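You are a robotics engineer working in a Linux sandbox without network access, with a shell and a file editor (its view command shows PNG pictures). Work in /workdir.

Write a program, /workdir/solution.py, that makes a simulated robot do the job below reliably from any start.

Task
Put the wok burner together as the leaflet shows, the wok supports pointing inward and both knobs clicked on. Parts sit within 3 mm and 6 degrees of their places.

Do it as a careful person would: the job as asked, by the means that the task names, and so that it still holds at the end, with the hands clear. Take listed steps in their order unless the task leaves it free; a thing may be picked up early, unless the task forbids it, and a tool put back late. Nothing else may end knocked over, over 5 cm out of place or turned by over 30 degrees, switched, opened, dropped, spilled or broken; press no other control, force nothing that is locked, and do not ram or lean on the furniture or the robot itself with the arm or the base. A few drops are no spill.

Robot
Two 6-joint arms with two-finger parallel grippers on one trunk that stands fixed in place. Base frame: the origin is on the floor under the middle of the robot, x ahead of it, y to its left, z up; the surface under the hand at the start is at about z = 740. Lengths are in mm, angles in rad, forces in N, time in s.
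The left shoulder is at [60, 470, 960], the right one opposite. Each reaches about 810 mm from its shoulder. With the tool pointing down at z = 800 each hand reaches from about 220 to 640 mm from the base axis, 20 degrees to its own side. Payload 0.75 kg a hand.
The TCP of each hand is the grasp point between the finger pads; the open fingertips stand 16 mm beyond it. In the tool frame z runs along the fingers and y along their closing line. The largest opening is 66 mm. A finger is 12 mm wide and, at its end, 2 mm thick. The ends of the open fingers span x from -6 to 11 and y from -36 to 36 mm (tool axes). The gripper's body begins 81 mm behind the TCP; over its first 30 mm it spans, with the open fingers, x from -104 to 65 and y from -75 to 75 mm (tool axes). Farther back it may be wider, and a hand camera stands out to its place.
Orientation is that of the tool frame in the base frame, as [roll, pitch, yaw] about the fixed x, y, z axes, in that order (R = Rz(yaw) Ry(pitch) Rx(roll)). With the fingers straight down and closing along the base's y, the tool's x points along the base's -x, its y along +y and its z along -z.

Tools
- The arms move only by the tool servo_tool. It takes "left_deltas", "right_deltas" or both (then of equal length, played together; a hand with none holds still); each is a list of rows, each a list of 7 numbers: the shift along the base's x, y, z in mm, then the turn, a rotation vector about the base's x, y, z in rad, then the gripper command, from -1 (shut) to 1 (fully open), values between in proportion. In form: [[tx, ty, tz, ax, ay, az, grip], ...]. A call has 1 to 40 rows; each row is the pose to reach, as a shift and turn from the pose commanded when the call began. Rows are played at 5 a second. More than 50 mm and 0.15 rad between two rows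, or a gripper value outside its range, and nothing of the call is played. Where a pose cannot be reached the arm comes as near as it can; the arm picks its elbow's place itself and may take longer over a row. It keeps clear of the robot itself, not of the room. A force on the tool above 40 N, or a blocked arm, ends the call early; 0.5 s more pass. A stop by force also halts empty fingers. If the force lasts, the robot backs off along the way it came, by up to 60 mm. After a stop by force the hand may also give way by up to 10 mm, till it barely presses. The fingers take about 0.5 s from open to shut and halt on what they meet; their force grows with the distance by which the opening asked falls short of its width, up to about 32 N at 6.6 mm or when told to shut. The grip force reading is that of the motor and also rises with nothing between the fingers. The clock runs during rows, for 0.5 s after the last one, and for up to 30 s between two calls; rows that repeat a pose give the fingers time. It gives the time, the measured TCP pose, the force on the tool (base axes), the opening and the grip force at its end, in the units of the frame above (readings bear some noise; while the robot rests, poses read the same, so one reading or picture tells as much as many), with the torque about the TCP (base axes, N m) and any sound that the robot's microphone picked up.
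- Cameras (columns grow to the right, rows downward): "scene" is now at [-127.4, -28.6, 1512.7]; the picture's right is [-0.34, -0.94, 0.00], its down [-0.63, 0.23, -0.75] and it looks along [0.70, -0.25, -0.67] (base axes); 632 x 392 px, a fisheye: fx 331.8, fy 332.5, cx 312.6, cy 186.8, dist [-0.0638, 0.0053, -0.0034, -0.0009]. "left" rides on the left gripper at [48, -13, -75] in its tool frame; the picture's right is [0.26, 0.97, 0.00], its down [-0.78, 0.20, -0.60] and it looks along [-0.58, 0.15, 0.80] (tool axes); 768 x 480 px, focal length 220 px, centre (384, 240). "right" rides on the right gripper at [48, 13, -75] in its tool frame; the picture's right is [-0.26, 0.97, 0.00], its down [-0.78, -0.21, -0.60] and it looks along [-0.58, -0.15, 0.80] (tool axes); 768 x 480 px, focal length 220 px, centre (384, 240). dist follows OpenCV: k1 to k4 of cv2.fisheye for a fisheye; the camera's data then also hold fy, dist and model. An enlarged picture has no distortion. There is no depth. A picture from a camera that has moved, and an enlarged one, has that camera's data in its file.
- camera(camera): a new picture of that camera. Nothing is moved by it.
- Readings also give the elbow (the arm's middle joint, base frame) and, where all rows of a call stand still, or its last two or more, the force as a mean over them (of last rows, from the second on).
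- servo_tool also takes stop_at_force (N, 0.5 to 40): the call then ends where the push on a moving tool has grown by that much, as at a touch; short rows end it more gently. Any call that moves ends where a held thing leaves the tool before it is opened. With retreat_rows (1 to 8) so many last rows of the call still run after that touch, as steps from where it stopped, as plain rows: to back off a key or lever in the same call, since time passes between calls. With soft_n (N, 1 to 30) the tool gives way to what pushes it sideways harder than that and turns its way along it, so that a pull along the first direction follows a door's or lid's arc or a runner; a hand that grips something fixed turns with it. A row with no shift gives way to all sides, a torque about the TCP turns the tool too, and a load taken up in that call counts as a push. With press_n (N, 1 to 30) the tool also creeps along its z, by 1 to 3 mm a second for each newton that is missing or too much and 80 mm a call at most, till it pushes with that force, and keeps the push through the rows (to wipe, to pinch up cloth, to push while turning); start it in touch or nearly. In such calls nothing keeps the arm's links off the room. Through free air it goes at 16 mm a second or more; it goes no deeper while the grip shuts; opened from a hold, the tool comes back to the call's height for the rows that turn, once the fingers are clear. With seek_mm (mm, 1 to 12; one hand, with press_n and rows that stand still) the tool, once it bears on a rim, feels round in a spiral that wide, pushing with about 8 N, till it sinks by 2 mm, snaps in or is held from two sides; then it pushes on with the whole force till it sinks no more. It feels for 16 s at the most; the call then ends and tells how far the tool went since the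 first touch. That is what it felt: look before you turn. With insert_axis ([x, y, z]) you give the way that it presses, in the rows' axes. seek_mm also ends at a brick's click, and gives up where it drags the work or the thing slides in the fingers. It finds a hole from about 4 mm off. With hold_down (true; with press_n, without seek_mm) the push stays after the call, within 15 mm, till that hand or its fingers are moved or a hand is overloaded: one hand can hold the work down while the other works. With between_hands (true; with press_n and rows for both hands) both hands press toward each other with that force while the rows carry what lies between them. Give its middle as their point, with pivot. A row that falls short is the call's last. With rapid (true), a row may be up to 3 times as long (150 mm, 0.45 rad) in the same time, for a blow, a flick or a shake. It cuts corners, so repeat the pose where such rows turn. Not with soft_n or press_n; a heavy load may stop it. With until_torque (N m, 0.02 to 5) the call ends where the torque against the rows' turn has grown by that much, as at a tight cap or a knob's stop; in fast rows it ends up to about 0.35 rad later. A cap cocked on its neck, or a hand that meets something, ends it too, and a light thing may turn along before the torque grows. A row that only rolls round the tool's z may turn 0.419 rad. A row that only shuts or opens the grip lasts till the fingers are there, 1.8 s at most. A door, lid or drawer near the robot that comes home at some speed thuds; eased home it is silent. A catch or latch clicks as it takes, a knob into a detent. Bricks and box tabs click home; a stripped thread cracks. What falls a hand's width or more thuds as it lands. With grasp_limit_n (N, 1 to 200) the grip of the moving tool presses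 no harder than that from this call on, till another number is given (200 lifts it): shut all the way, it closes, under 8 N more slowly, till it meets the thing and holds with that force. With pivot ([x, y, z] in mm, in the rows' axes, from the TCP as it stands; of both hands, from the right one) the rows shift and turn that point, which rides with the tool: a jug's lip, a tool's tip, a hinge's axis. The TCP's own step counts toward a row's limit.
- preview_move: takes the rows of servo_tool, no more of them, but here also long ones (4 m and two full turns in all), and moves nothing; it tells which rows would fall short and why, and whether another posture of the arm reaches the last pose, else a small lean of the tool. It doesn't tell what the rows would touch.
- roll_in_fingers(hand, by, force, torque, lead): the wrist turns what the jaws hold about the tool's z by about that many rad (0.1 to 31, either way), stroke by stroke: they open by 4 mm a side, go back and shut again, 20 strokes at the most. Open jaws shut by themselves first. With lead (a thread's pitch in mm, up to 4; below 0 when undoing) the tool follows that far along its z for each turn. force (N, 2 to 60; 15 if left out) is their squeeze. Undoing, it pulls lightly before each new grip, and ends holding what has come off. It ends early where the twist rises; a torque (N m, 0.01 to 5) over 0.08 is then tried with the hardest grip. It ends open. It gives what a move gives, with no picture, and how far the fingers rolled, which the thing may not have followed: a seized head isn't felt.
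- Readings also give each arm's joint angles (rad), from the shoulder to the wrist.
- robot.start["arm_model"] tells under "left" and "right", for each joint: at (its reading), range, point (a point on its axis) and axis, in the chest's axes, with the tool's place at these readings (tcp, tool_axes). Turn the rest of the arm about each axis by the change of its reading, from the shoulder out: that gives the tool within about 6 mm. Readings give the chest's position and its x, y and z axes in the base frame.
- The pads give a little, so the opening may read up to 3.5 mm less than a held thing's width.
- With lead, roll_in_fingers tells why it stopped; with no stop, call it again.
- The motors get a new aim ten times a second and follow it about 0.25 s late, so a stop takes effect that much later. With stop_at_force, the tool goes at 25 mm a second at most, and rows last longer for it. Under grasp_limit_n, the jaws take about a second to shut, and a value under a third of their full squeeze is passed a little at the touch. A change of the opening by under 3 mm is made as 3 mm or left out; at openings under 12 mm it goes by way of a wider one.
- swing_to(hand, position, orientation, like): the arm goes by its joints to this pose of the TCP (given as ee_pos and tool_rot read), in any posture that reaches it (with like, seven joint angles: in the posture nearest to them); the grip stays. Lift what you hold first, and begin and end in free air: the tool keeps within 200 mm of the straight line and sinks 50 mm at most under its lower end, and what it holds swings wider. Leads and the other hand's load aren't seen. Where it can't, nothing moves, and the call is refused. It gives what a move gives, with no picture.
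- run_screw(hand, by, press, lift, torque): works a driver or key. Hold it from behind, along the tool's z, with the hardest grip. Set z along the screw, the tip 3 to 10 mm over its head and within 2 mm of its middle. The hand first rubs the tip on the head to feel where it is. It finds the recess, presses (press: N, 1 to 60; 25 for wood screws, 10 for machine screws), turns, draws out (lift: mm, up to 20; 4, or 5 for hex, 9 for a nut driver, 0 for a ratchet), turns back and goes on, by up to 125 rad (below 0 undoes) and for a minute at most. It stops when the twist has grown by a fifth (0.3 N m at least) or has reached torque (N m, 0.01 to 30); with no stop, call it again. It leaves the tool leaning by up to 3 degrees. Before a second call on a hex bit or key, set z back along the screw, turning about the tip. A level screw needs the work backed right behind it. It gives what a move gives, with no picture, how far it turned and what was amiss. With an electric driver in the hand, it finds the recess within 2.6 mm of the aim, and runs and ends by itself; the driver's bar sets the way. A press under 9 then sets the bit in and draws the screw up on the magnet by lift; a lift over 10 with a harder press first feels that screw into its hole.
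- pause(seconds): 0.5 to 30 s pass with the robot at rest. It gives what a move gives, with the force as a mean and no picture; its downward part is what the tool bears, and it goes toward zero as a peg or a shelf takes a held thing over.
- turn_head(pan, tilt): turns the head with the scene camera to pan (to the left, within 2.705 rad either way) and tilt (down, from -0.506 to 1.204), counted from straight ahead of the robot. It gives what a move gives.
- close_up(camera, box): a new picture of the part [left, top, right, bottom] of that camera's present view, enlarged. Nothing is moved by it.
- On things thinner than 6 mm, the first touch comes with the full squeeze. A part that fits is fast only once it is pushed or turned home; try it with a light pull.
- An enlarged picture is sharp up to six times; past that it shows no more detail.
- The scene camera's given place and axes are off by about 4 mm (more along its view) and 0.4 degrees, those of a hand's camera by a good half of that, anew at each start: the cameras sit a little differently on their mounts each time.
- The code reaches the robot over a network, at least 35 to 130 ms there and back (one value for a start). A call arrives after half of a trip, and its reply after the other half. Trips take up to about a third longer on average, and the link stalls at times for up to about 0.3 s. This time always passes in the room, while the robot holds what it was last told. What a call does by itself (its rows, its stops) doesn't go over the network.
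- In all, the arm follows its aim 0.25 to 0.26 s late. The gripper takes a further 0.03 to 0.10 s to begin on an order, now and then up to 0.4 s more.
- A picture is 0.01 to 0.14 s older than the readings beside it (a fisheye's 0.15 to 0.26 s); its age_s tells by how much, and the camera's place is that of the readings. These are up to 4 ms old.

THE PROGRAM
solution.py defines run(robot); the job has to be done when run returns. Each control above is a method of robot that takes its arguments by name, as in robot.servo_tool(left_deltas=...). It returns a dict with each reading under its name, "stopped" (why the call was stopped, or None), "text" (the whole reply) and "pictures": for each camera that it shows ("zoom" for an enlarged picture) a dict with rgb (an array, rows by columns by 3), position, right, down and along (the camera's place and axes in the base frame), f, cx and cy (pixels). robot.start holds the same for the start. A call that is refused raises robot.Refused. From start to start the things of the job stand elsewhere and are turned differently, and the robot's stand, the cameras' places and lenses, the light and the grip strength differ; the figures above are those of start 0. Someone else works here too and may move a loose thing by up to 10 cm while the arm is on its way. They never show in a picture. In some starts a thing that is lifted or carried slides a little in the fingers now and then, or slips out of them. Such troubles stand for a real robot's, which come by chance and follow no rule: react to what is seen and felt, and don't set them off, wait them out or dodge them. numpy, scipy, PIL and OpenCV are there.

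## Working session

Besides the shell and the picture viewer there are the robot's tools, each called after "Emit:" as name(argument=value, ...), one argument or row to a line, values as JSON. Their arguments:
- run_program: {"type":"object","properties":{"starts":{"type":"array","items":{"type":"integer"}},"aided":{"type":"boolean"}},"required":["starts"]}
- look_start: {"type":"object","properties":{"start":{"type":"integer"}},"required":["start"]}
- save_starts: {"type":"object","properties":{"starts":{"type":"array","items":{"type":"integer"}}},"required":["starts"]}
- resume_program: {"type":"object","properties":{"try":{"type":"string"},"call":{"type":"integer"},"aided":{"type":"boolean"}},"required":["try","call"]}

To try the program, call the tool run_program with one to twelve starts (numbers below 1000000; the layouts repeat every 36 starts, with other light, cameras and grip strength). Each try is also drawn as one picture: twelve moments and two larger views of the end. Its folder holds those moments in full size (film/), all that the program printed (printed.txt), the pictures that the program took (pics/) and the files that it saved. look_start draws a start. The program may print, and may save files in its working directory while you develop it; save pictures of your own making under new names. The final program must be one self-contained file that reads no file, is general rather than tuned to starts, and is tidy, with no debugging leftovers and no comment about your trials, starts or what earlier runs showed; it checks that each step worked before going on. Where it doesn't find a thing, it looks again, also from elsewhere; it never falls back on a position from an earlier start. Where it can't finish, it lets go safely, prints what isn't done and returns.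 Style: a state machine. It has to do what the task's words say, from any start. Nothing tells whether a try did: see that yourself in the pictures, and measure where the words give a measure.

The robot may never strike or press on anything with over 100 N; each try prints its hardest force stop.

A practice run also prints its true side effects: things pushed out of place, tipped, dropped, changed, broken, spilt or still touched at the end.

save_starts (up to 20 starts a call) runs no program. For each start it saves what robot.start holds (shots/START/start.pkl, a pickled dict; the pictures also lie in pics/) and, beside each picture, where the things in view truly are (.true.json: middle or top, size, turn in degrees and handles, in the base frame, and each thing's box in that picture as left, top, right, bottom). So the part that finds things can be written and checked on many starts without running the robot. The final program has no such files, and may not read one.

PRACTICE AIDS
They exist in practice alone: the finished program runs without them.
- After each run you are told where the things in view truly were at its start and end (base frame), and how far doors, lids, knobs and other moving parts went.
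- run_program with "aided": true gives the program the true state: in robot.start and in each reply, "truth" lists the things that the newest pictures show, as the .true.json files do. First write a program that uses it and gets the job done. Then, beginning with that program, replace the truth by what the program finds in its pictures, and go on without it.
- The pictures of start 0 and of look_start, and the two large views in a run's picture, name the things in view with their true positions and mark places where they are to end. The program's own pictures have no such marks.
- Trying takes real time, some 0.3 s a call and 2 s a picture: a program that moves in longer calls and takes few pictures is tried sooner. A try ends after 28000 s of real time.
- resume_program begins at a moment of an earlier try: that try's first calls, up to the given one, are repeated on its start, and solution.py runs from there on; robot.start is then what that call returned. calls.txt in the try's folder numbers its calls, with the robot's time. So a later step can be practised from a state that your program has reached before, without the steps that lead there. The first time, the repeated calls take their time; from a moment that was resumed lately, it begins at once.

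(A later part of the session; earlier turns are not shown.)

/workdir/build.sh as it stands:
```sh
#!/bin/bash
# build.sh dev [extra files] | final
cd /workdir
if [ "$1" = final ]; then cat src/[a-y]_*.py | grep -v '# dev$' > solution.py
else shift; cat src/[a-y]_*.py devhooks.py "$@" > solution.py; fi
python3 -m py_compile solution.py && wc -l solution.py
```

```bash
cd /workdir && ./build.sh final && sed -n 1,470p solution.py
```

```text
2266 solution.py
"""Puts the wok burner together: drip pan, burner head, caps, wind ring, wok supports and knobs.

Every part has a small geometric model, whose contours are fitted to the pictures. The scene camera finds the frame
and the loose parts. The hands' cameras then guide each grip and each placing, and show how the arms' readings err.
The job itself is the state machine Builder, at the end of the file. Lengths are in mm and angles in rad."""

import collections
import contextlib
import dataclasses
import functools
import itertools
import math

import cv2
import numpy as np
from scipy.spatial import ConvexHull
from scipy.spatial.transform import Rotation

cv2.setNumThreads(1)

UP = np.array([0.0, 0.0, 1.0])
DEG = math.pi / 180


# ---------------------------------------------------------------- rigid motions

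def rot(vector):
    return cv2.Rodrigues(np.asarray(vector, float))[0]


def rotvec(matrix):
    return Rotation.from_matrix(matrix[:3, :3]).as_rotvec()


def pose(place=(0, 0, 0), turn=np.eye(3)):
    """A rigid motion, or one for each of many turns."""
    T = np.zeros(np.shape(turn)[:-2] + (4, 4))
    T[..., :3, :3], T[..., :3, 3], T[..., 3, 3] = turn, place, 1
    return T


def upright(x, y, z, yaw=0.0):
    return pose((x, y, z), rot(UP * yaw))


def inv(T):
    return pose(-T[:3, :3].T @ T[:3, 3], T[:3, :3].T)


def apply(T, points):
    return np.asarray(points, float) @ T[:3, :3].T + T[:3, 3]


def shifted(T, shift):
    T = T.copy()
    T[..., :3, 3] += shift
    return T


def twist(pivot, shift, turn):
    """The motion that turns about the pivot and then shifts."""
    R = rot(turn)
    return pose(pivot - R @ pivot + shift, R)


def norm(v):
    return float(np.linalg.norm(v))


def unit(v):
    v = np.asarray(v, float)
    return v / np.maximum(np.linalg.norm(v, axis=-1, keepdims=True), 1e-12)


def wrap(angle, period=2 * math.pi):
    return (angle + period / 2) % period - period / 2


def yaw_of(T):
    return math.atan2(T[1, 0] - T[0, 1], T[0, 0] + T[1, 1])


def angle_between(a, b):
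    return math.atan2(norm(np.cross(a, b)), float(np.dot(a, b)))


# ---------------------------------------------------------------- shapes

BLUE, BRASS, RED, BLACK, STEEL, WHITE, GREY = range(7)


class Shape:
    """A rigid body made of convex blocks and of bodies turned about upright axes."""

    def __init__(self, step=2.0, faint=False):
        self.step = step
        self.faint = faint                 # coloured like the table, so known by its edges alone
        self.edges = np.zeros((0, 13))     # point, tangent, the two face normals, paint
        self.cones = np.zeros((0, 7))      # x, y, r0, z0, r1, z1, paint
        self.planes = []                   # the faces of each block
        self.extent = 0.0                  # how far it reaches from its origin

    def _add_edges(self, points, tangents, first, second, paint):
        columns = [np.broadcast_to(c, points.shape) for c in (points, tangents, first, second)]
        self.edges = np.vstack([self.edges, np.c_[np.hstack(columns), np.full(len(points), paint)]])

    def block(self, corners, paint, drawn=True):
        corners = np.asarray(corners, float)
        hull = ConvexHull(corners)
        self.extent = max(self.extent, *np.linalg.norm(corners, axis=1))
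        self.planes.append(np.unique(hull.equations.round(5), axis=0))
        for i, neighbours in enumerate(hull.neighbors if drawn else ()):
            for k, j in enumerate(neighbours):
                first, second = hull.equations[[i, j], :3]
                if j > i and first @ second < 0.999:
                    a, b = corners[np.delete(hull.simplices[i], k)]
                    count = int(norm(b - a) / self.step)
                    along = (np.arange(count)[:, None] + 0.5) / max(count, 1)
                    self._add_edges(a + along * (b - a), unit(b - a), first, second, paint)
        return self

    def box(self, xs, ys, zs, paint, at=np.eye(4), bevel=0.0, drawn=True):
        corners = np.array(list(itertools.product(xs, ys, zs)), float)
        if bevel:
            inward = np.sign(corners.mean(0) - corners) * bevel
            corners = np.vstack([corners + inward * (1 - axis) for axis in np.eye(3)])
        return self.block(apply(at, corners), paint, drawn)

    def turned(self, profile, paint, x=0.0, y=0.0):
        """The profile lists (radius, height) upward along the outside."""
        profile = np.array(profile, float)
        self.extent = max(self.extent, *np.linalg.norm(profile, axis=1) + math.hypot(x, y))
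        run = unit(np.diff(profile, axis=0))
        normals = np.c_[run[:, 1], -run[:, 0]]
        for a, b in zip(profile, profile[1:]):
            self.cones = np.vstack([self.cones, [x, y, *a, *b, paint]])
        closed = np.allclose(profile[0], profile[-1])
        for i in range(0 if closed else 1, len(profile) - 1):
            radius, z = profile[i]
            count = int(np.clip(2 * math.pi * radius / self.step, 20, 180))
            angles = np.arange(count) * 2 * math.pi / count
            out = np.c_[np.cos(angles), np.sin(angles), np.zeros(count)]
            faces = [out * n[0] + UP * n[1] for n in (normals[i - 1], normals[i])]
            self._add_edges(out * radius + [x, y, z], np.cross(UP, out), *faces, paint)
        return self

    def outline(self, eye):
        """Points on the contours as seen from the eye, before any hiding.

        Gives points, tangents, outward directions, paints and which are silhouettes."""
        e = self.edges
        sight = unit(eye - e[:, :3])
        first, second = (sight * e[:, 6:9]).sum(1), (sight * e[:, 9:12]).sum(1)
        sharp = (e[:, 6:9] * e[:, 9:12]).sum(1) < 0.8
        rim = first * second < 0
        keep = rim | (sharp & (np.minimum(first, second) > 0.1))
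        rows = [np.c_[e[keep, :6], e[keep, 6:9] + e[keep, 9:12], e[keep, 12], rim[keep]]]
        for x, y, r0, z0, r1, z1, paint in self.cones:
            length = math.hypot(r1 - r0, z1 - z0)
            count = int(length / self.step)
            far = math.hypot(eye[0] - x, eye[1] - y)
            if z1 <= z0 or count == 0 or far < 1e-6:
                continue
            cosine = (r0 + (r1 - r0) * (eye[2] - z0) / (z1 - z0)) / far
            if abs(cosine) >= 1:
                continue
            along = (np.arange(count)[:, None] + 0.5) / count
            for side in (-1, 1):
                angle = math.atan2(eye[1] - y, eye[0] - x) + side * math.acos(cosine)
                out = np.array([math.cos(angle), math.sin(angle), 0.0])
                a, b = out * r0 + [x, y, z0], out * r1 + [x, y, z1]
                rest = np.r_[(b - a) / length, out, paint, 1]
                rows.append(np.c_[a + along * (b - a), np.tile(rest, (count, 1))])
        rows = np.vstack(rows)
        return rows[:, :3], rows[:, 3:6], rows[:, 6:9], rows[:, 9].astype(int), rows[:, 10] > 0

    def first_hit(self, eye, points):
        """How far each ray from the eye gets, as a share of the way to its point."""
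        ray = points - eye
        hit = np.full(len(points), np.inf)
        with np.errstate(divide="ignore", invalid="ignore"):
            for planes in self.planes:
                rate = ray @ planes[:, :3].T
                share = -(planes[:, :3] @ eye + planes[:, 3]) / rate
                enter = np.where(rate < 0, share, 0).max(1)
                leave = np.where(rate >= 0, share, np.inf).min(1)
                hit = np.where((enter < leave) & (enter > 0), np.minimum(hit, enter), hit)
            if len(self.cones):
                x, y, r0, z0, r1, z1, _ = self.cones.T
                dx, dy, dz = ray.T[:, :, None]
                ex, ey = eye[0] - x, eye[1] - y
                flat = z0 == z1
                slope = np.where(flat, 0, (r1 - r0) / (z1 - z0))
                at_eye = r0 + slope * (eye[2] - z0)
                a = dx * dx + dy * dy - (slope * dz) ** 2
                b = dx * ex + dy * ey - slope * dz * at_eye
                root = np.sqrt(b * b - a * (ex * ex + ey * ey - at_eye ** 2))
                for share in ((-b - root) / a, (-b + root) / a):
                    z = eye[2] + share * dz
                    ok = ~flat & (share > 0) & ((z - z0) * (z - z1) <= 0)
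                    hit = np.minimum(hit, np.where(ok, share, np.inf).min(1))
                share = (z0 - eye[2]) / dz
                radius = np.hypot(ex + share * dx, ey + share * dy)
                ok = flat & (share > 0) & ((radius - r0) * (radius - r1) <= 0)
                hit = np.minimum(hit, np.where(ok, share, np.inf).min(1))
        return hit


# ---------------------------------------------------------------- pictures

def ramp(x, low, high):
    return np.clip((x - low) / (high - low), 0, 1)


def likeness(rgb, paint):
    """How much each colour, taken relative to the table's, looks like the paint (0 to 1)."""
    r, g, b = np.moveaxis(np.log(rgb + 0.04), -1, 0)
    light = (r + g + b) / 3
    cold, ruddy = b - (r + g) / 2, r - g
    plain = ramp(np.abs(cold - 0.15), 0.55, 0.35) * ramp(np.abs(ruddy + 0.04), 0.35, 0.2)
    if paint == BLUE:
        return ramp(b - r, 0.18, 0.38) * ramp(light, -0.2, -0.45)
    if paint == BRASS:
        return ramp(-cold, 0.2, 0.5) * ramp(ruddy, 0.6, 0.45)
    if paint == RED:
        return ramp(ruddy, 0.12, 0.3) * ramp(g - b, 0.5, 0.3)
    if paint == BLACK:
        return ramp(light, -0.85, -1.25) * ramp(np.abs(cold - 0.1), 0.65, 0.4) * ramp(ruddy, 0.45, 0.3)
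    if paint == WHITE:
        return plain * ramp(light, -1.0, -0.6)
    return plain * ramp(light, -1.7, -1.2)


class View:
    """One picture, with its camera's pose as the robot reads it."""

    def __init__(self, picture, white):
        self.image = picture["rgb"].astype(np.float32) / np.asarray(white, np.float32)
        axes = np.array([picture["right"], picture["down"], picture["along"]], float).T
        self.pose = pose(picture["position"], Rotation.from_matrix(axes).as_matrix())
        self.f = picture["f"]
        self.centre = np.array([picture["cx"], picture["cy"]]) - 0.5
        self.dist = picture.get("dist") if picture.get("model") == "fisheye" else None
        self.size = np.array(self.image.shape[1::-1])
        self.blurred, self.maps = {}, {}
        self.clear = np.ones(self.image.shape[:2], np.float32)

    @property
    def eye(self):
        return self.pose[:3, 3]

    def project(self, points):
        q = (np.asarray(points, float) - self.eye) @ self.pose[:3, :3]
        flat = q[..., :2] / np.maximum(q[..., 2:], 1.0)
        if self.dist is not None:
            radius = np.linalg.norm(flat, axis=-1, keepdims=True) + 1e-9
            angle = np.arctan(radius)
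            flat *= angle / radius * np.polyval([*self.dist[::-1], 1], angle ** 2)
        return flat * self.f + self.centre

    def rays(self, pixels):
        flat = (np.asarray(pixels, float) - self.centre) / self.f
        return np.concatenate([flat, np.ones_like(flat[..., :1])], -1) @ self.pose[:3, :3].T

    def on_plane(self, pixels, z):
        rays = self.rays(pixels)
        return self.eye + rays * (z - self.eye[2]) / rays[..., 2:]

    def shows(self, pixels, margin=0):
        return ((pixels >= margin) & (pixels <= self.size - 1 - margin)).all(-1)

    def sample(self, pixels, blur=0.7):
        if blur not in self.blurred:
            self.blurred[blur] = cv2.GaussianBlur(self.image, (0, 0), blur)
        grid = np.ascontiguousarray(pixels, np.float32)
        return cv2.remap(self.blurred[blur], grid, None, cv2.INTER_LINEAR, borderMode=cv2.BORDER_REPLICATE)

    def screen(self, bodies):
        """Notes which pixels the bodies cover."""
        width, height = self.size // 4
        pixels = np.stack(np.meshgrid(np.arange(width), np.arange(height)), -1).reshape(-1, 2) * 4 + 1.5
        rays = unit(self.rays(pixels))
        clear = np.ones(len(pixels), np.float32)
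        for shape, T in bodies:
            near = np.linalg.norm(np.cross(rays, T[:3, 3] - self.eye), axis=1) < shape.extent
            clear[near] *= shape.first_hit(apply(inv(T), self.eye), apply(inv(T), self.eye + 2000 * rays[near])) > 1
        self.clear *= cv2.resize(cv2.erode(clear.reshape(height, width), None), tuple(map(int, self.size)))

    def map(self, paint, blur):
        """The likeness to a paint or, with none, the strength of edges by twice their direction."""
        blur = 2 ** (round(2 * math.log2(max(blur, 0.7))) / 2)
        if (paint, blur) not in self.maps:
            if paint is None:
                logs = np.log(cv2.GaussianBlur(self.image, (0, 0), max(0.8, blur / 3)) + 0.1)
                slope = (cv2.Sobel(logs, -1, 1, 0) + 1j * cv2.Sobel(logs, -1, 0, 1)) / 8 * max(1.2, blur / 3)
                doubled = (slope ** 2).mean(2)
                doubled = doubled / (np.abs(doubled) + 0.015 ** 2)
                plane = np.dstack([doubled.real, doubled.imag])
            else:
                plane = likeness(cv2.GaussianBlur(self.image, (0, 0), 0.7), paint)
            self.maps[paint, blur] = cv2.GaussianBlur(plane.astype(np.float32), (0, 0), blur)
        return self.maps[paint, blur]


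def lookup(plane, pixels):
    """Values at a table of pixels; nought outside the picture."""
    return cv2.remap(plane, np.ascontiguousarray(pixels, np.float32), None, cv2.INTER_LINEAR)


class Contour:
    """The visible contour points of some bodies in one view, and the picture's edges near them."""

    def __init__(self, view, bodies, screens=(), creases=False):
        eye = view.eye
        pieces = []
        for shape, T in bodies:
            points, tangents, outward, paints, rims = shape.outline(apply(inv(T), eye))
            pieces.append((apply(T, points), tangents @ T[:3, :3].T, outward @ T[:3, :3].T, paints, rims))
        points, tangents, outward, paints, rims = map(np.concatenate, zip(*pieces))
        normals = np.cross(tangents, unit(points - eye))
        keep = (np.linalg.norm(normals, axis=1) > 0.2) & view.shows(view.project(points), 3)
        keep &= ((points - eye) @ view.pose[:3, 2] > 15) & (rims | creases)
        normals = unit(normals) * np.sign((normals * outward).sum(1) + 1e-9)[:, None]
        points, normals, paints, rims, outward = (a[keep] for a in (points, normals, paints, rims, outward))
        probes = points + 0.25 * np.where(rims[:, None], normals, unit(outward))
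        keep = np.ones(len(points), bool)
        for number, (shape, T) in enumerate((*screens, *bodies)):
            back = inv(T)
            hits = shape.first_hit(apply(back, eye), apply(back, probes[keep]))
            if number >= len(screens) and not shape.faint:
                rims[keep] &= np.isinf(hits)
            keep[keep] = hits > 1
        self.view = view
        self.points, self.normals, self.paints, self.rims = (a[keep] for a in (points, normals, paints, rims))
        self.pixels = view.project(self.points)
        plane = self.normals @ view.pose[:3, :2]
        self.across = unit(plane)
        self.gain = view.f / np.linalg.norm(plane, axis=1) / ((self.points - eye) @ view.pose[:3, 2])

    def search(self, reach, count=3):
        """Looks across the contour for edges, up to reach pixels away; keeps the likeliest."""
        if not len(self.points):
            self.offsets = self.merits = np.zeros((0, count))
            return self
        stride = 1 if reach <= 14 else 2 if reach <= 32 else 4
        steps = np.arange(-int(reach / stride) - 4, int(reach / stride) + 5) * stride
        grid = self.pixels[:, None] + steps[None, :, None] * self.across[:, None]
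        side = self.across[:, None, ::-1] * [1.5 * stride, -1.5 * stride]
        line = sum(self.view.sample(grid + k * side, 0.7 * stride) for k in (-1, 0, 1)) / 3
        slope = np.linalg.norm(line[:, 2:] - line[:, :-2], axis=2)
        level = np.linalg.norm(line[:, 1:-1], axis=2) + 0.25
        before, here, after = slope[:, 1:-3], slope[:, 2:-2], slope[:, 3:-1]
        merit = ramp(here / level[:, 2:-2], 0.015, 0.09) * ((here >= before) & (here > after))
        for paint in np.unique(self.paints):
            rows = self.paints == paint
            like = likeness(line[rows], paint)
            outside = np.minimum(like[:, 6:], like[:, 5:-1])
            if paint == BLACK:
                like = likeness(0.65 * line[rows], paint)      # it may have a sheen
            inside = np.maximum(like[:, :-6], like[:, 1:-5])
            if paint in (BLUE, BRASS, RED, BLACK):
                fits = np.where(self.rims[rows, None], inside * (1 - 0.8 * outside), 0.6 * inside * outside)
            else:
                fits = 0.2 + 0.8 * inside if paint == STEEL else inside
            if paint == BLACK:            # where it shines, it is still darker than what lies behind it
                rise = np.log((line[rows, 6:] + 0.04) / (line[rows, :-6] + 0.04)).max(2)
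                dim = likeness(0.45 * line[rows, :-6], paint) * ramp(rise, 0.12, 0.35)
                fits = np.maximum(fits, dim * self.rims[rows, None])
            merit[rows] *= fits
        merit *= self.view.shows(grid[:, 3:-3], 2)
        places = steps[3:-3] + stride * 0.5 * (before - after) / np.minimum(before - 2 * here + after, -1e-6)
        best = np.argsort(-merit * (1 - 0.3 * np.abs(steps[3:-3]) / reach), axis=1)[:, :count]
        self.offsets = np.take_along_axis(places, best, 1)
        self.merits = np.take_along_axis(merit, best, 1)
        return self

    def jacobian(self, pivot):
        """Pixels across the contour for a shift of the bodies and a turn about the pivot."""
        return np.c_[self.normals, np.cross(self.points - pivot, self.normals)] * self.gain[:, None]


def agreement(offsets, merits, expected, width):
    """For each contour point the edge that agrees best with the expected offset, and its weight."""
    weights = merits / (1 + ((offsets - expected[:, None]) / width) ** 2) ** 2
    best = weights.argmax(1)[:, None]
    return np.take_along_axis(offsets, best, 1)[:, 0], np.take_along_axis(weights, best, 1)[:, 0]


def scan(view, shape, poses, span, step):
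    """Slides each pose level by up to span; gives the one that fits the picture best, and its score."""
    marks = np.arange(-int(span / step), int(span / step) + 1) * step
    shifts = np.array([(x, y, 0.0) for x in marks for y in marks if math.hypot(x, y) <= span + step / 2])
    best, top = poses[0], 0.0
    for T in poses:
        contour = Contour(view, [(shape, T)], creases=shape.faint)
        rows = np.flatnonzero(contour.paints != STEEL)
        rows = rows[::len(rows) // 150 + 1]
        if len(rows) < 12:
            continue
        points, across, paint = contour.points[rows], contour.across[rows], contour.paints[rows[0]]
        blur = 0.45 * step * float(np.median(contour.gain))
        pixels = view.project(points + shifts[:, None])
        weights = lookup(view.clear, pixels)
        if shape.faint:
            doubled = np.c_[across[:, 0] ** 2 - across[:, 1] ** 2, 2 * across[:, 0] * across[:, 1]]
            merits = (lookup(view.map(None, blur), pixels) * doubled).sum(2)
        else:
            plane, aside = view.map(paint, blur), across * (1 + 1.6 * blur)
            merits = lookup(plane, pixels - aside) * (1 - lookup(plane, pixels + aside))
        scores = (merits * weights).sum(1) / np.maximum(weights.sum(1), 0.6 * len(rows))
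        if scores.max() > top:
            best, top = shifted(T, shifts[scores.argmax()]), float(scores.max())
    return best, top


Match = collections.namedtuple("Match", "motion information quality count")


def best_of(fits):
    return max(fits, key=lambda found: found.quality)


def fit(view, bodies, pivot, covariance, reaches, screens=(), motion=np.eye(4)):
    """Moves the bodies until their contours lie on the picture's edges.

    The covariance is that of their shift and their turn about the pivot; each reach (mm) is one round's."""
    prior = np.linalg.inv(covariance)
    faint, step = bodies[0][0].faint, bodies[0][0].step
    for reach in reaches:
        contour = Contour(view, [(shape, motion @ T) for shape, T in bodies], screens, faint or reach < 1.3)
        if len(contour.points) < 8:
            return Match(motion, np.zeros((6, 6)), 0.0, 0)
        gain = float(np.median(contour.gain))
        contour.search(max(reach * gain, 3))
        centre = apply(motion, pivot)
        J, gone, x = contour.jacobian(centre), np.r_[centre - pivot, rotvec(motion)], np.zeros(6)
        for width in np.maximum(np.geomspace(0.7, 0.2, 6) * reach * gain, 0.8):
            offsets, weights = agreement(contour.offsets, contour.merits, J @ x, width)
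            weights = weights * step / 5 / (0.4 * width ** 2 + (0.05 * gain) ** 2)
            information = J.T @ (J * weights[:, None])
            x = np.linalg.solve(information + prior, J.T @ (weights * offsets) - prior @ gone)
        motion = twist(centre, x[:3], x[3:]) @ motion
    judged = contour.rims | faint
    weights = agreement(contour.offsets, contour.merits, J @ x, max(0.7 * gain, 1.5))[1]
    return Match(motion, information, float(weights[judged].sum() / max(judged.sum(), 22)), int(judged.sum()))


def search(view, bodies, pivot, covariance, starts, screens=(), keep=4):
    """Fits roughly from each of the starting motions and finely from the likeliest; gives the best match."""
    def fit_from(start, reaches):
        moved = [(shape, start @ T) for shape, T in bodies]
        match = fit(view, moved, apply(start, pivot), covariance, reaches, screens)
        return match._replace(motion=match.motion @ start)

    def judged(match):
        """A pose that hides itself proves little."""
        return match._replace(quality=match.quality * min(match.count / usual, 1))

    rough = [fit_from(start, (3.5,)) for start in starts]
    usual = max(0.7 * np.median([match.count for match in rough]), 1)
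    likeliest = sorted(map(judged, rough), key=lambda match: -match.quality)[:keep]
    return best_of(judged(fit_from(match.motion, (2.5, 1.2, 0.8))) for match in likeliest)


def spread(level, height, tilt, yaw):
    """A covariance for a shift (mm) and a turn (degrees)."""
    return np.diag(np.array([level, level, height, tilt * DEG, tilt * DEG, yaw * DEG]) ** 2)

# ---------------------------------------------------------------- the parts (mm, z up from their feet)
```

```bash
cd /workdir && sed -n 468,950p solution.py
```

```text
# ---------------------------------------------------------------- the parts (mm, z up from their feet)

POST, PEG_FOOT, RAIL_TOP = 90.0, 71.5, 25.0
STEM_X, STEM_Y, KNOB_FOOT = -124.0, 34.0, 33.5
PIN_CIRCLE, PIN_FOOT = 46.0, 38.9
PLATFORM_FRONT, PLATFORM_TOP = 183.0, 101.0


def frame_shape():
    s = Shape(3.0)
    for k in range(4):
        side = upright(0, 0, 0, k * math.pi / 2)
        corner = side @ upright(POST, POST, 0, math.pi / 4)
        s.box((-10.75, 10.75), (-10.75, 10.75), (1.2, 71.3), BLUE, corner, bevel=1.0)
        s.box((-5.95, 5.95), (-5.95, 5.95), (70, 90), BLUE, corner)
        s.box((84.1, 95.9), (-88, 88), (14, 24.8), BLUE, side)
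        s.box((87.5, 93.5), (-6, 6), (24, 34), BLUE, side, drawn=False)
    s.box((-112, 88), (-6.5, 6.5), (13.9, 24.3), BLUE)
    s.box((-6.2, 6.2), (-88, 88), (13.9, 24.3), BLUE)
    s.turned([(8.9, 24), (8.9, 55.3), (6.9, 57.3), (0, 57.3)], BRASS)
    s.box((-137.8, -110.3), (-54.8, 54.8), (0, 31.3), BRASS, bevel=1.8)
    for y in (-STEM_Y, STEM_Y):
        s.turned([(3.5, 31), (3.5, 46.2), (2.5, 47.2), (0, 47.2)], STEEL, STEM_X, y)
    return s


def finger_shape(gap, grown=0.0):
    s = Shape(2.0)
    g = grown
    for side in (-1, 1):
        def at(rows):
            return [(x, side * (gap / 2 + y), z) for x, y, z in rows]
        tip = [(x, y, 16 + g) for x in (-1.5 - g, 8.4 + g) for y in (0, 1.2 + g)]
        neck = [(x, y, -45) for x in (-21.2 - g, 22 + g) for y in (4.75, 22.7 + g)]
        bulge = [(21 + (10 + g) * math.cos(a), y, -54 + (10 + g) * math.sin(a))
                 for a in np.arange(8) * math.pi / 4 for y in (4, 24)]
        s.block(at(tip + neck), BLACK)
        s.block(at(bulge + [(-22, 4, -45), (-26, 4, -60), (-26, 24, -60)]), BLACK, drawn=False)
        s.block(at(itertools.product((-24, 24), (4, 26), (-58, -85))), BLACK, drawn=False)
    return s


def cap_shape(radius):
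    return Shape(1.5).turned([(0, 0), (radius - 0.1, 0), (radius - 0.1, 17.8), (radius + 2, 17.8), (radius + 2, 23.4),
                              (radius + 0.5, 24.9), (0, 24.9)], BRASS)


def knob_shape(paint):
    return Shape(1.5).turned([(0, 0), (15.7, 0), (15.7, 20.1), (13.8, 22), (0, 22)], paint)


def support_shape():
    """The arm points along -x."""
    s = Shape(1.5).turned([(0, 0), (15, 0), (15, 32.5), (13.5, 34), (0, 34)], BLACK)
    corners = (-12, 20.2), (-12, 33.9), (-64, 27.6), (-64, 21.2)
    return s.block([(x, y, z) for y in (-4.25, 4.25) for x, z in corners], BLACK)


def head_shape():
    s = Shape(2.0).turned([(0, 0), (16, 0), (16, 38), (0, 38)], BLACK)
    s.turned([(8, 38), (8, 53.4), (6.5, 54.9), (0, 54.9)], STEEL)
    for k in range(6):
        spoke = upright(0, 0, 0, k * math.pi / 3)
        x, y, _ = apply(spoke, (PIN_CIRCLE, 0, 0))
        s.box((10, 40), (-5.6, 5.6), (27.7, 37.6), BLACK, spoke)
        s.turned([(0, 28.8), (11, 28.8), (11, 38), (0, 38)], BLACK, x, y)
        s.turned([(6, 38), (6, 53.4), (4.5, 54.9), (0, 54.9)], STEEL, x, y)
    return s


def pan_shape():
    return Shape(3.0, True).turned([(9.7, 0), (72, 0), (78, 18), (74.9, 18), (69, 2.9), (9.7, 2.9), (9.7, 0)], WHITE)


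def ring_shape():
    return Shape(3.0, True).turned([(84.5, 0), (87, 0), (87, 60), (84.5, 60), (84.5, 0)], GREY)


def leaflet_shape():
    """An A3 board that leans back, seen from the middle of its foot."""
    s = Shape(8.0, True).box((0, 4), (-210, 210), (0, 297), WHITE, pose(turn=rot((0, 23 * DEG, 0))))
    return s.box((20, 130), (-200, 200), (0, 40), WHITE, drawn=False)


def surroundings_shape():
    """What to keep clear of round the worktop, seen from the frame: the wall, the side table and its load."""
    s = Shape().box((460, 520), (-700, 700), (0, 600), WHITE, drawn=False)
    s.box((10, 460), (-800, -538), (0, 128), WHITE, drawn=False)
    return s.box((110, 460), (-800, -620), (0, 350), WHITE, drawn=False)


def platform_shape():
    """The robot's own platform and the feet of its arms, seen from the base axis at the worktop's height."""
    s = Shape().box((0, PLATFORM_FRONT), (-700, 700), (0, PLATFORM_TOP), BLACK, drawn=False)
    for y in (-470, 470):
        s.turned([(85, 0), (85, 145), (63, 145), (63, 185), (48, 185), (48, 290), (0, 290)], BLACK, 60, y)
    return s


@dataclasses.dataclass(eq=False)
class Kind:
    name: str
    shape: Shape
    count: int = 1
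    height: float = 0.0
    radius: float = 0.0       # of the circle that it takes up on the table
    turns: int = 0            # how often it looks the same in a full turn; 0 if round
    entry: float = 0.0        # how high above its seat it meets what takes it
    weight: float = 0.0       # N
    width: float = 0.0        # between the fingers
    holds: tuple = ()         # ways to grip it, the safest first: at what height, and how far beyond the TCP
    wall: float = 0.0         # the radius of the wall that is gripped, if it is not taken across its middle
    slant: float = 0.0        # of that wall
    tumbles: tuple = ()       # how it may come to lie after a fall: degrees about x, then about y
    axes: tuple = (0, 180)    # the headings (degrees) at which it is then gripped

    def yaws(self, step):
        period = 2 * math.pi / self.turns if self.turns else step
        return np.arange(round(period / step)) * step

    def heights(self, T):
        """Its lowest and its highest point at a pose."""
        z = apply(T, self.shape.edges[:, :3])[:, 2]
        return z.min(), z.max()

    def rests(self):
        """The poses in which it can lie on a level surface, with its middle over the origin. The first is upright."""
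        turns = Rotation.from_euler("xy", [(0, 0), *self.tumbles], degrees=True).as_matrix()
        poses = [pose(turn=R) @ pose(-UP * self.height / 2) for R in turns]
        return [shifted(T, -UP * self.heights(T)[0]) for T in poses]


FRAME = Kind("frame", frame_shape(), height=90, radius=145, turns=1)
LEAFLET = Kind("leaflet", leaflet_shape(), height=275, radius=250, turns=1)
SURROUNDINGS = Kind("surroundings", surroundings_shape(), radius=800)
PLATFORM = Kind("platform", platform_shape(), radius=800)
PAN = Kind("drip pan", pan_shape(), height=18, radius=78, entry=32.3, weight=1.0,
           width=3, holds=((13, 9.5),), wall=74.5, slant=21 * DEG)
HEAD = Kind("burner head", head_shape(), height=55, radius=57, turns=6, entry=29.3, weight=1.8,
            width=16, holds=((51, 9.5),), tumbles=((39.6, 0),), axes=(90, 270))
LARGE_CAP = Kind("large cap", cap_shape(15), height=25, radius=17, entry=16, weight=0.5,
                 width=34, holds=((20, 4), (21, 11), (22.5, 12)), tumbles=((0, 83), (0, 180)))
SMALL_CAP = Kind("small cap", cap_shape(11), count=6, height=25, radius=13, entry=16, weight=0.3,
                 width=26, holds=((20, 4), (21, 11), (22.5, 12)), tumbles=((0, 83), (0, 180)))
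RING = Kind("wind ring", ring_shape(), height=60, radius=87, entry=10, weight=1.5,
            width=2.5, holds=((49, 4),), wall=85.7)
SUPPORT = Kind("wok support", support_shape(), count=4, height=34, radius=65, turns=1, entry=18, weight=0.7,
               width=30, holds=((24, 4), (28, 11)),
               tumbles=((0, -23), (90, -10), (-90, -10), (180, 0)), axes=(0, 180, 80, 100, 260, 280))
RED_KNOB, BLACK_KNOB = (Kind(name, knob_shape(paint), height=22, radius=16, entry=14, weight=0.1,
                             width=31, holds=((12, 7.5), (16, 11), (19, 12)), tumbles=((0, 90),))
                        for name, paint in (("red knob", RED), ("black knob", BLACK)))
CAPS, KNOBS = (LARGE_CAP, SMALL_CAP), (RED_KNOB, BLACK_KNOB)
SNUG = (SUPPORT, *KNOBS)
STEPS = (PAN, HEAD, LARGE_CAP, SMALL_CAP, RING, SUPPORT, RED_KNOB, BLACK_KNOB)    # in the leaflet's order


class Thing:
    def __init__(self, kind, T):
        self.kind, self.pose = kind, T
        self.seat = None                  # the number of its seat, once it is in place
        self.drawn = None, None           # its heights as last drawn into a relief

    @property
    def middle(self):
        return apply(self.pose, UP * self.kind.height / 2)

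    @property
    def stands(self):
        return self.pose[2, 2] > 0.98

    @property
    def body(self):
        return self.kind.shape, self.pose

    def bounds(self, margin):
        """Points round it, to aim a camera by."""
        radius, angles = self.kind.radius + margin, np.arange(8) * math.pi / 4
        return apply(self.pose, [(radius * math.cos(a), radius * math.sin(a), z)
                                 for a in angles for z in (-margin / 2, self.kind.height + margin / 2)])


# ---------------------------------------------------------------- the arms

SIDES = ("left", "right")

# How far a joint trails its command (rad): by its own weight, by friction, and by friction under that weight.
SAG = np.array([0, 19.5, 7.0, 0, 0, 0]) * 1e-3
FRICTION = np.array([3.0, 8.0, 6.5, 2.5, 4.5, 3.0]) * 1e-3
DRAG = np.array([0, 10.0, 1.5, 0, 0, 0]) * 1e-3
STIFFNESS = np.array([40, 120, 250, 15, 37, 8]) * 1e3            # N mm per rad
UNSTRAINED = np.array([1, 0.3, 0.5, 1, 1, 1])                    # the share of the friction that may stay wound up
LEEWAY = np.array([150, 35, 100, 150, 120, 150]) * 1e-3          # rad to keep from the joints' limits

# How wrong the six joints (rad) and the arm's foot (mm) may be read, and how that drifts at rest and on the move.
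MISREADING = np.array([0.015, 0.009, 0.009, 0.042, 0.032, 0.042, 8, 8, 3])
CREEP = np.repeat([0.0005, 0.001, 0.35], 3)
DRIFT = np.repeat([0.002, 0.003, 0.7], 3)


def spin(angle, axis):
    """Rotation matrices about x, y or z (axis 0, 1 or 2) for an array of angles."""
    i, j = (axis + 1) % 3, (axis + 2) % 3
    R = np.zeros(np.shape(angle) + (3, 3))
    R[..., axis, axis] = 1
    R[..., i, i] = R[..., j, j] = np.cos(angle)
    R[..., j, i] = np.sin(angle)
    R[..., i, j] = -R[..., j, i]
    return R


def tool_turn(heading, lean, slant=0.0):
    """Fingers down, leaning toward the heading; the camera looks that way from behind them."""
    return spin(heading, 2) @ spin(slant, 0) @ spin(math.pi - np.asarray(lean), 1)


class Chain:
    """An arm's geometry. Joints: waist, shoulder, elbow, forearm roll, wrist bend, tool roll."""

    def __init__(self, start, side):
        model = start["arm_model"][side]
        points = np.array(model["point"]) + start["chest position"]
        upper = points[3] - points[1]
        self.shoulder = points[1]
        self.upper, self.fore = norm(upper), norm(points[5] - points[3])
        self.hand = norm(np.array(model["tcp"]) + start["chest position"] - points[5])
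        self.crook = angle_between(upper, UP) - model["at"][1]
        self.limits = np.array(model["range"])[[0, 1, 3, 4, 5, 6]]

    def _links(self, q):
        q = np.moveaxis(q, -1, 0)
        waist = spin(q[0], 2)
        elbow = self.shoulder + (waist @ spin(q[1] + self.crook, 1))[..., 2] * self.upper
        fore = waist @ spin(q[1] + q[2], 1)
        wrist = elbow + fore[..., 2] * self.fore
        rolled = fore @ spin(q[3], 2)
        R = rolled @ spin(q[4], 1) @ spin(q[5], 2)
        axes = UP, waist[..., 1], waist[..., 1], fore[..., 2], rolled[..., 1], R[..., 2]
        return pose(wrist + R[..., 2] * self.hand, R), axes, (self.shoulder, self.shoulder, elbow, wrist, wrist, wrist)

    def forward(self, q):
        return self._links(q)[0]

    def jacobian(self, q, point):
        """The shift of a point that rides with the tool, and its turn, for each joint."""
        axes, pivots = map(np.array, self._links(q)[1:])
        return np.vstack([np.cross(axes, point - pivots).T, axes.T])

    def load(self, q):
        """The share of the arm's own weight that bears on each joint."""
        _, shoulder, elbow, roll, bend, _ = np.moveaxis(q, -1, 0)
        upper, slope = np.sin(shoulder + self.crook), shoulder + elbow
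        fore = np.sin(slope) * (1 + 0.25 * np.cos(bend)) + 0.25 * np.cos(slope) * np.sin(bend) * np.cos(roll)
        return np.multiply.outer(upper, [0, 1, 0, 0, 0, 0]) + np.multiply.outer(fore, [0, 0.6, 1, 0, 0, 0])

    def inverse(self, T):
        """Joints for one pose or many, and the millimetres of reach that are left."""
        R = T[..., :3, :3]
        x, y, z = np.moveaxis(T[..., :3, 3] - R[..., 2] * self.hand - self.shoulder, -1, 0)
        wanted = np.sqrt(x * x + y * y + z * z)
        far = np.clip(wanted, 40, self.upper + self.fore - 2)
        rise = np.arctan2(np.hypot(x, y), z)
        upper = rise - np.arccos((far ** 2 + self.upper ** 2 - self.fore ** 2) / (2 * far * self.upper))
        fore = rise + np.arccos((far ** 2 + self.fore ** 2 - self.upper ** 2) / (2 * far * self.fore))
        waist, shoulder = np.arctan2(y, x), upper - self.crook
        W = np.swapaxes(spin(waist, 2) @ spin(fore, 1), -1, -2) @ R
        q = [waist, shoulder, fore - shoulder, np.arctan2(W[..., 1, 2], W[..., 0, 2]),
             np.arccos(np.clip(W[..., 2, 2], -1, 1)), np.arctan2(W[..., 2, 1], -W[..., 2, 0])]
        return np.stack(q, -1), self.upper + self.fore - wanted


class Blocked(Exception):
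    """A move ended early, or far from its aim."""


class Arm:
    """Moves one arm by its joints, leading each by its lag, and keeps track of how its readings err."""

    def __init__(self, robot, side):
        self.robot, self.side = robot, side
        self.chain = Chain(robot.start, side)
        self.heard = ""
        self.note(robot.start)
        self.command = self.joints
        self.opening = 66.0                           # as commanded
        self.way = np.zeros(6)                        # the sense in which each joint moved last
        self.burden = 0.0, np.zeros(3)                # the weight that it bears, and where (tool axes)
        self.trim = np.zeros(6)                       # lag beyond the usual, with this burden
        self.errors = np.zeros(6)                     # true minus read joint angles
        self.offset = np.zeros(3)                     # the same for the place of its foot
        self.doubt = np.diag(MISREADING ** 2)         # the covariance of both
        self.shunned = []                             # postures in which it was blocked
        self.home = pose((260, self.chain.shoulder[1] * 1.02, 1040), tool_turn(0, 10 * DEG))
        self.parked = False

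    def note(self, reply):
        turn = Rotation.from_euler("xyz", reply[self.side + "_tool_rot"]).as_matrix()
        self.read = pose(reply[self.side + "_ee_pos"], turn)
        self.gap = reply[self.side + "_finger_gap"]
        self.force = np.array(reply[self.side + "_force"])
        self.flipped = reply[self.side + "_joint angles"][5] < 0
        self.heard += reply["text"]

    @property
    def joints(self):
        return self.chain.inverse(self.read)[0]

    @property
    def tool(self):
        """Where the tool is believed to be."""
        return self.tool_at(self.joints)

    def tool_at(self, q):
        return shifted(self.chain.forward(q + self.errors), self.offset)

    def solve(self, T):
        return self.chain.inverse(shifted(T, -self.offset))[0] - self.errors

    def jacobian(self, point):
        """The shift of a point that rides with the tool, and its turn, for each joint and each shift of the foot."""
        return np.c_[self.chain.jacobian(self.joints + self.errors, point - self.offset), np.eye(6)[:, :3]]

    def strain(self, T):
        """A cost that grows near the end of the reach, a joint's limit or a straight wrist."""
        q, spare = self.chain.inverse(shifted(T, -self.offset))
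        q -= self.errors
        room = (np.minimum(q - self.chain.limits[:, 0], self.chain.limits[:, 1] - q) / LEEWAY).min(-1)
        bend = q[..., 4]
        cost = (3 * ramp(spare, 45, 10) ** 2 + 3 * ramp(bend, 0.65, 0.25) ** 2 + 3 * ramp(room, 3.3, 1) ** 2
                + 0.25 * q[..., 3] ** 2 + 0.12 * q[..., 5] ** 2 + 8 * ramp(bend, 0.25, 0.14) + 8 * ramp(room, 1, 0.35))
        for posture in self.shunned:
            cost = cost + 5 * (np.abs(q - posture).max(-1) < 0.2)
        return np.where((spare > 5) & (bend > 0.14) & (room > 0.35) & (np.abs(q[..., 3]) < 1.9), cost, np.inf)

    def overload(self, T, weight):
        """A cost that grows as the shoulder nears the most that it can lift."""
        reach = np.linalg.norm(T[..., :2, 3] - self.chain.shoulder[:2], axis=-1)
        load = self.chain.load(self.chain.inverse(T)[0])[..., 1] + weight * reach / 3000
        return 12 * np.maximum((load - 1.72) / 0.18, 0) ** 3

    def bear(self, weight, point=np.zeros(3)):
        self.burden, self.trim = (weight, point), np.zeros(6)

    def lag(self, q, way):
        load, (weight, point) = self.chain.load(q), self.burden
        droop = self.chain.jacobian(q, apply(self.chain.forward(q), point))[2] * weight / STIFFNESS
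        return way * (FRICTION + DRAG * np.abs(load)) - SAG * load + droop + self.trim

    def heed(self, reply):
        """Takes in the reply to a move."""
        self.note(reply)
        if "commanded pose is now the measured one" in reply["text"]:
            self.command, self.way = self.joints, np.zeros(6)
        if reply["stopped"] or "out of reach" in reply["text"]:
            raise Blocked(reply["stopped"] or "out of reach")

    def swing(self, T):
        """Swings through free air to a pose as read, after which the commanded pose is known."""
        angles = Rotation.from_matrix(T[:3, :3]).as_euler("xyz")
        q = self.chain.inverse(T)[0]
        reply = self.robot.swing_to(hand=self.side, position=T[:3, 3].tolist(), orientation=angles.tolist(),
                                    like=np.insert(q, 2, 0).tolist())
        self.command, self.way = q, np.zeros(6)
        self.heed(reply)

    def swing_home(self):
        self.swing(self.home)
        self.parked = True

    def retreat(self):
        """Rises clear of whatever has stopped it, and swings, after which it knows its command again."""
        self.shunned.append(self.joints)
        self.trim, self.doubt = np.zeros(6), self.doubt + np.diag((MISREADING / 3) ** 2)
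        if self.flipped:
            return self.swing(self.home)
        with contextlib.suppress(Blocked):
            self.glide(shifted(self.tool, UP * 60), 8.0)
        try:
            self.swing(self.chain.forward(self.joints - [0, 0.06, 0, 0, 0, 0]))
        except self.robot.Refused:
            self.swing(self.home)

    def rows_between(self, a, b):
        """Joint positions after a, up to b, no farther apart than two rows may be."""
        A, B = self.chain.forward(a), self.chain.forward(b)
        if norm(B[:3, 3] - A[:3, 3]) < 48 and norm(rotvec(B @ inv(A))) < 0.145:
            return [b]
        return self.rows_between(a, (a + b) / 2) + self.rows_between((a + b) / 2, b)

    def play(self, commands):
        """Plays joint commands, one a row."""
        grip = float(np.clip(self.opening / 33 - 1, -1, 1))
        path = [q for a, b in zip([self.command, *commands], commands) for q in self.rows_between(a, b)]
        self.parked = False
        while path:
            origin, rows = self.chain.forward(self.command), []
            while path and len(rows) < 40 and (not rows or norm(rows[-1][3:6]) < 2.4):
                self.command = path.pop(0)
                T = self.chain.forward(self.command)
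                rows.append([*(T[:3, 3] - origin[:3, 3]).tolist(), *rotvec(T @ inv(origin)).tolist(), grip])
            self.heed(self.robot.servo_tool(**{self.side + "_deltas": rows}))

    def track(self, aims):
        """Leads the joints through the aims, and tells by how much they fell short of the last."""
        start = reached = self.joints
        command, commands = self.command, []
        for aim in aims:
            moving = np.abs(aim - reached) > 0.0005
            self.way = np.where(moving, np.sign(aim - reached), self.way)
            reached = np.where(moving, aim, reached)
            command = np.where(reached != start, reached + self.lag(reached, self.way), command)
            commands.append(command)
        self.play(commands)
        return reached - self.joints

    def follow(self, corners, speed=40.0):
        """Goes through the given joint positions at about speed millimetres a row, easing off and in."""
        corners = [self.joints, *corners]
        dense = [corners[0]]
        for a, b in zip(corners, corners[1:]):
            count = int(np.abs(b - a).max() / 0.03) + 1
            dense += [a + (b - a) * (k + 1) / count for k in range(count)]
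        poses = self.chain.forward(np.array(dense))
        steps = [max(norm(B[:3, 3] - A[:3, 3]), 330 * norm(rotvec(B @ inv(A))), 130 * np.abs(b - a).max())
                 for A, B, a, b in zip(poses, poses[1:], dense, dense[1:])]
        length = np.cumsum([0, *steps])
        for count in itertools.count(1):
            paces = np.minimum(1, 0.3 * np.minimum(np.arange(count, 0, -1), np.arange(1, count + 1)))
            if paces.sum() * speed >= length[-1]:
                break
        marks = np.cumsum(paces) / paces.sum() * length[-1]
        self.track(np.array([np.interp(marks, length, column) for column in np.array(dense).T]).T)
        if norm(self.read[:3, 3] - poses[-1][:3, 3]) > 20 or self.flipped:
            raise Blocked("fell short")

    def line(self, start, end):
        """Joint positions along a straight move of the tool. Where the wrist would straighten, it stays as it is."""
        turn, shift = rotvec(end @ inv(start)), end[:3, 3] - start[:3, 3]
        count = int(max(norm(shift) / 8, norm(turn) / 0.04)) + 1
        path, stiff = [self.solve(start)], False
        for share in (np.arange(count) + 1) / count:
            q = self.solve(twist(start[:3, 3], shift * share, turn * share) @ start)
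            stiff = stiff or q[4] < min(0.1, path[-1][4])
            path.append(np.clip(np.r_[q[:3], path[-1][3:]] if stiff else q, *(self.chain.limits + [0.005, -0.005]).T))
        return path

    def glide(self, goal, speed=10.0):
        self.follow(self.line(self.tool, goal), speed)

    def nudge(self, goal, pace=2.0, free=False):
        """A short, slow move. One through free air also shows how much the joints lag."""
        start, aim = self.joints, self.solve(goal)
        count = int(norm(goal[:3, 3] - self.tool[:3, 3]) / pace) + 1
        short = self.track([start + (aim - start) * (k + 1) / count for k in range(count)])
        if free:
            self.trim = np.clip(self.trim + 0.3 * np.clip(short, -0.012, 0.012), -0.008, 0.008)

    def push(self, force, point, rows=4):
        """Adds a force (N, base axes) at a point to what the tool exerts."""
        step = self.jacobian(point)[:3, :6].T @ force / STIFFNESS
        self.play([self.command + step * (k + 1) / rows for k in range(rows)])

    def ease(self):
        """Takes any push off the tool, without moving it."""
        q = self.joints
        self.play([np.clip(self.command, q + self.lag(q, -UNSTRAINED), q + self.lag(q, UNSTRAINED))])

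    def fingers(self, opening, rows=3):
        self.opening = opening
        self.play([self.command] * rows)


# ---------------------------------------------------------------- the cameras

TABLE = 740.0


def table_colour(view, middle, half):
    """The colour of the bare table round a place, from a view with untouched colours."""
    marks = np.linspace(-half, half, 40)
    pixels = view.project([[(middle[0] + x, middle[1] + y, TABLE) for x in marks] for y in marks])
```

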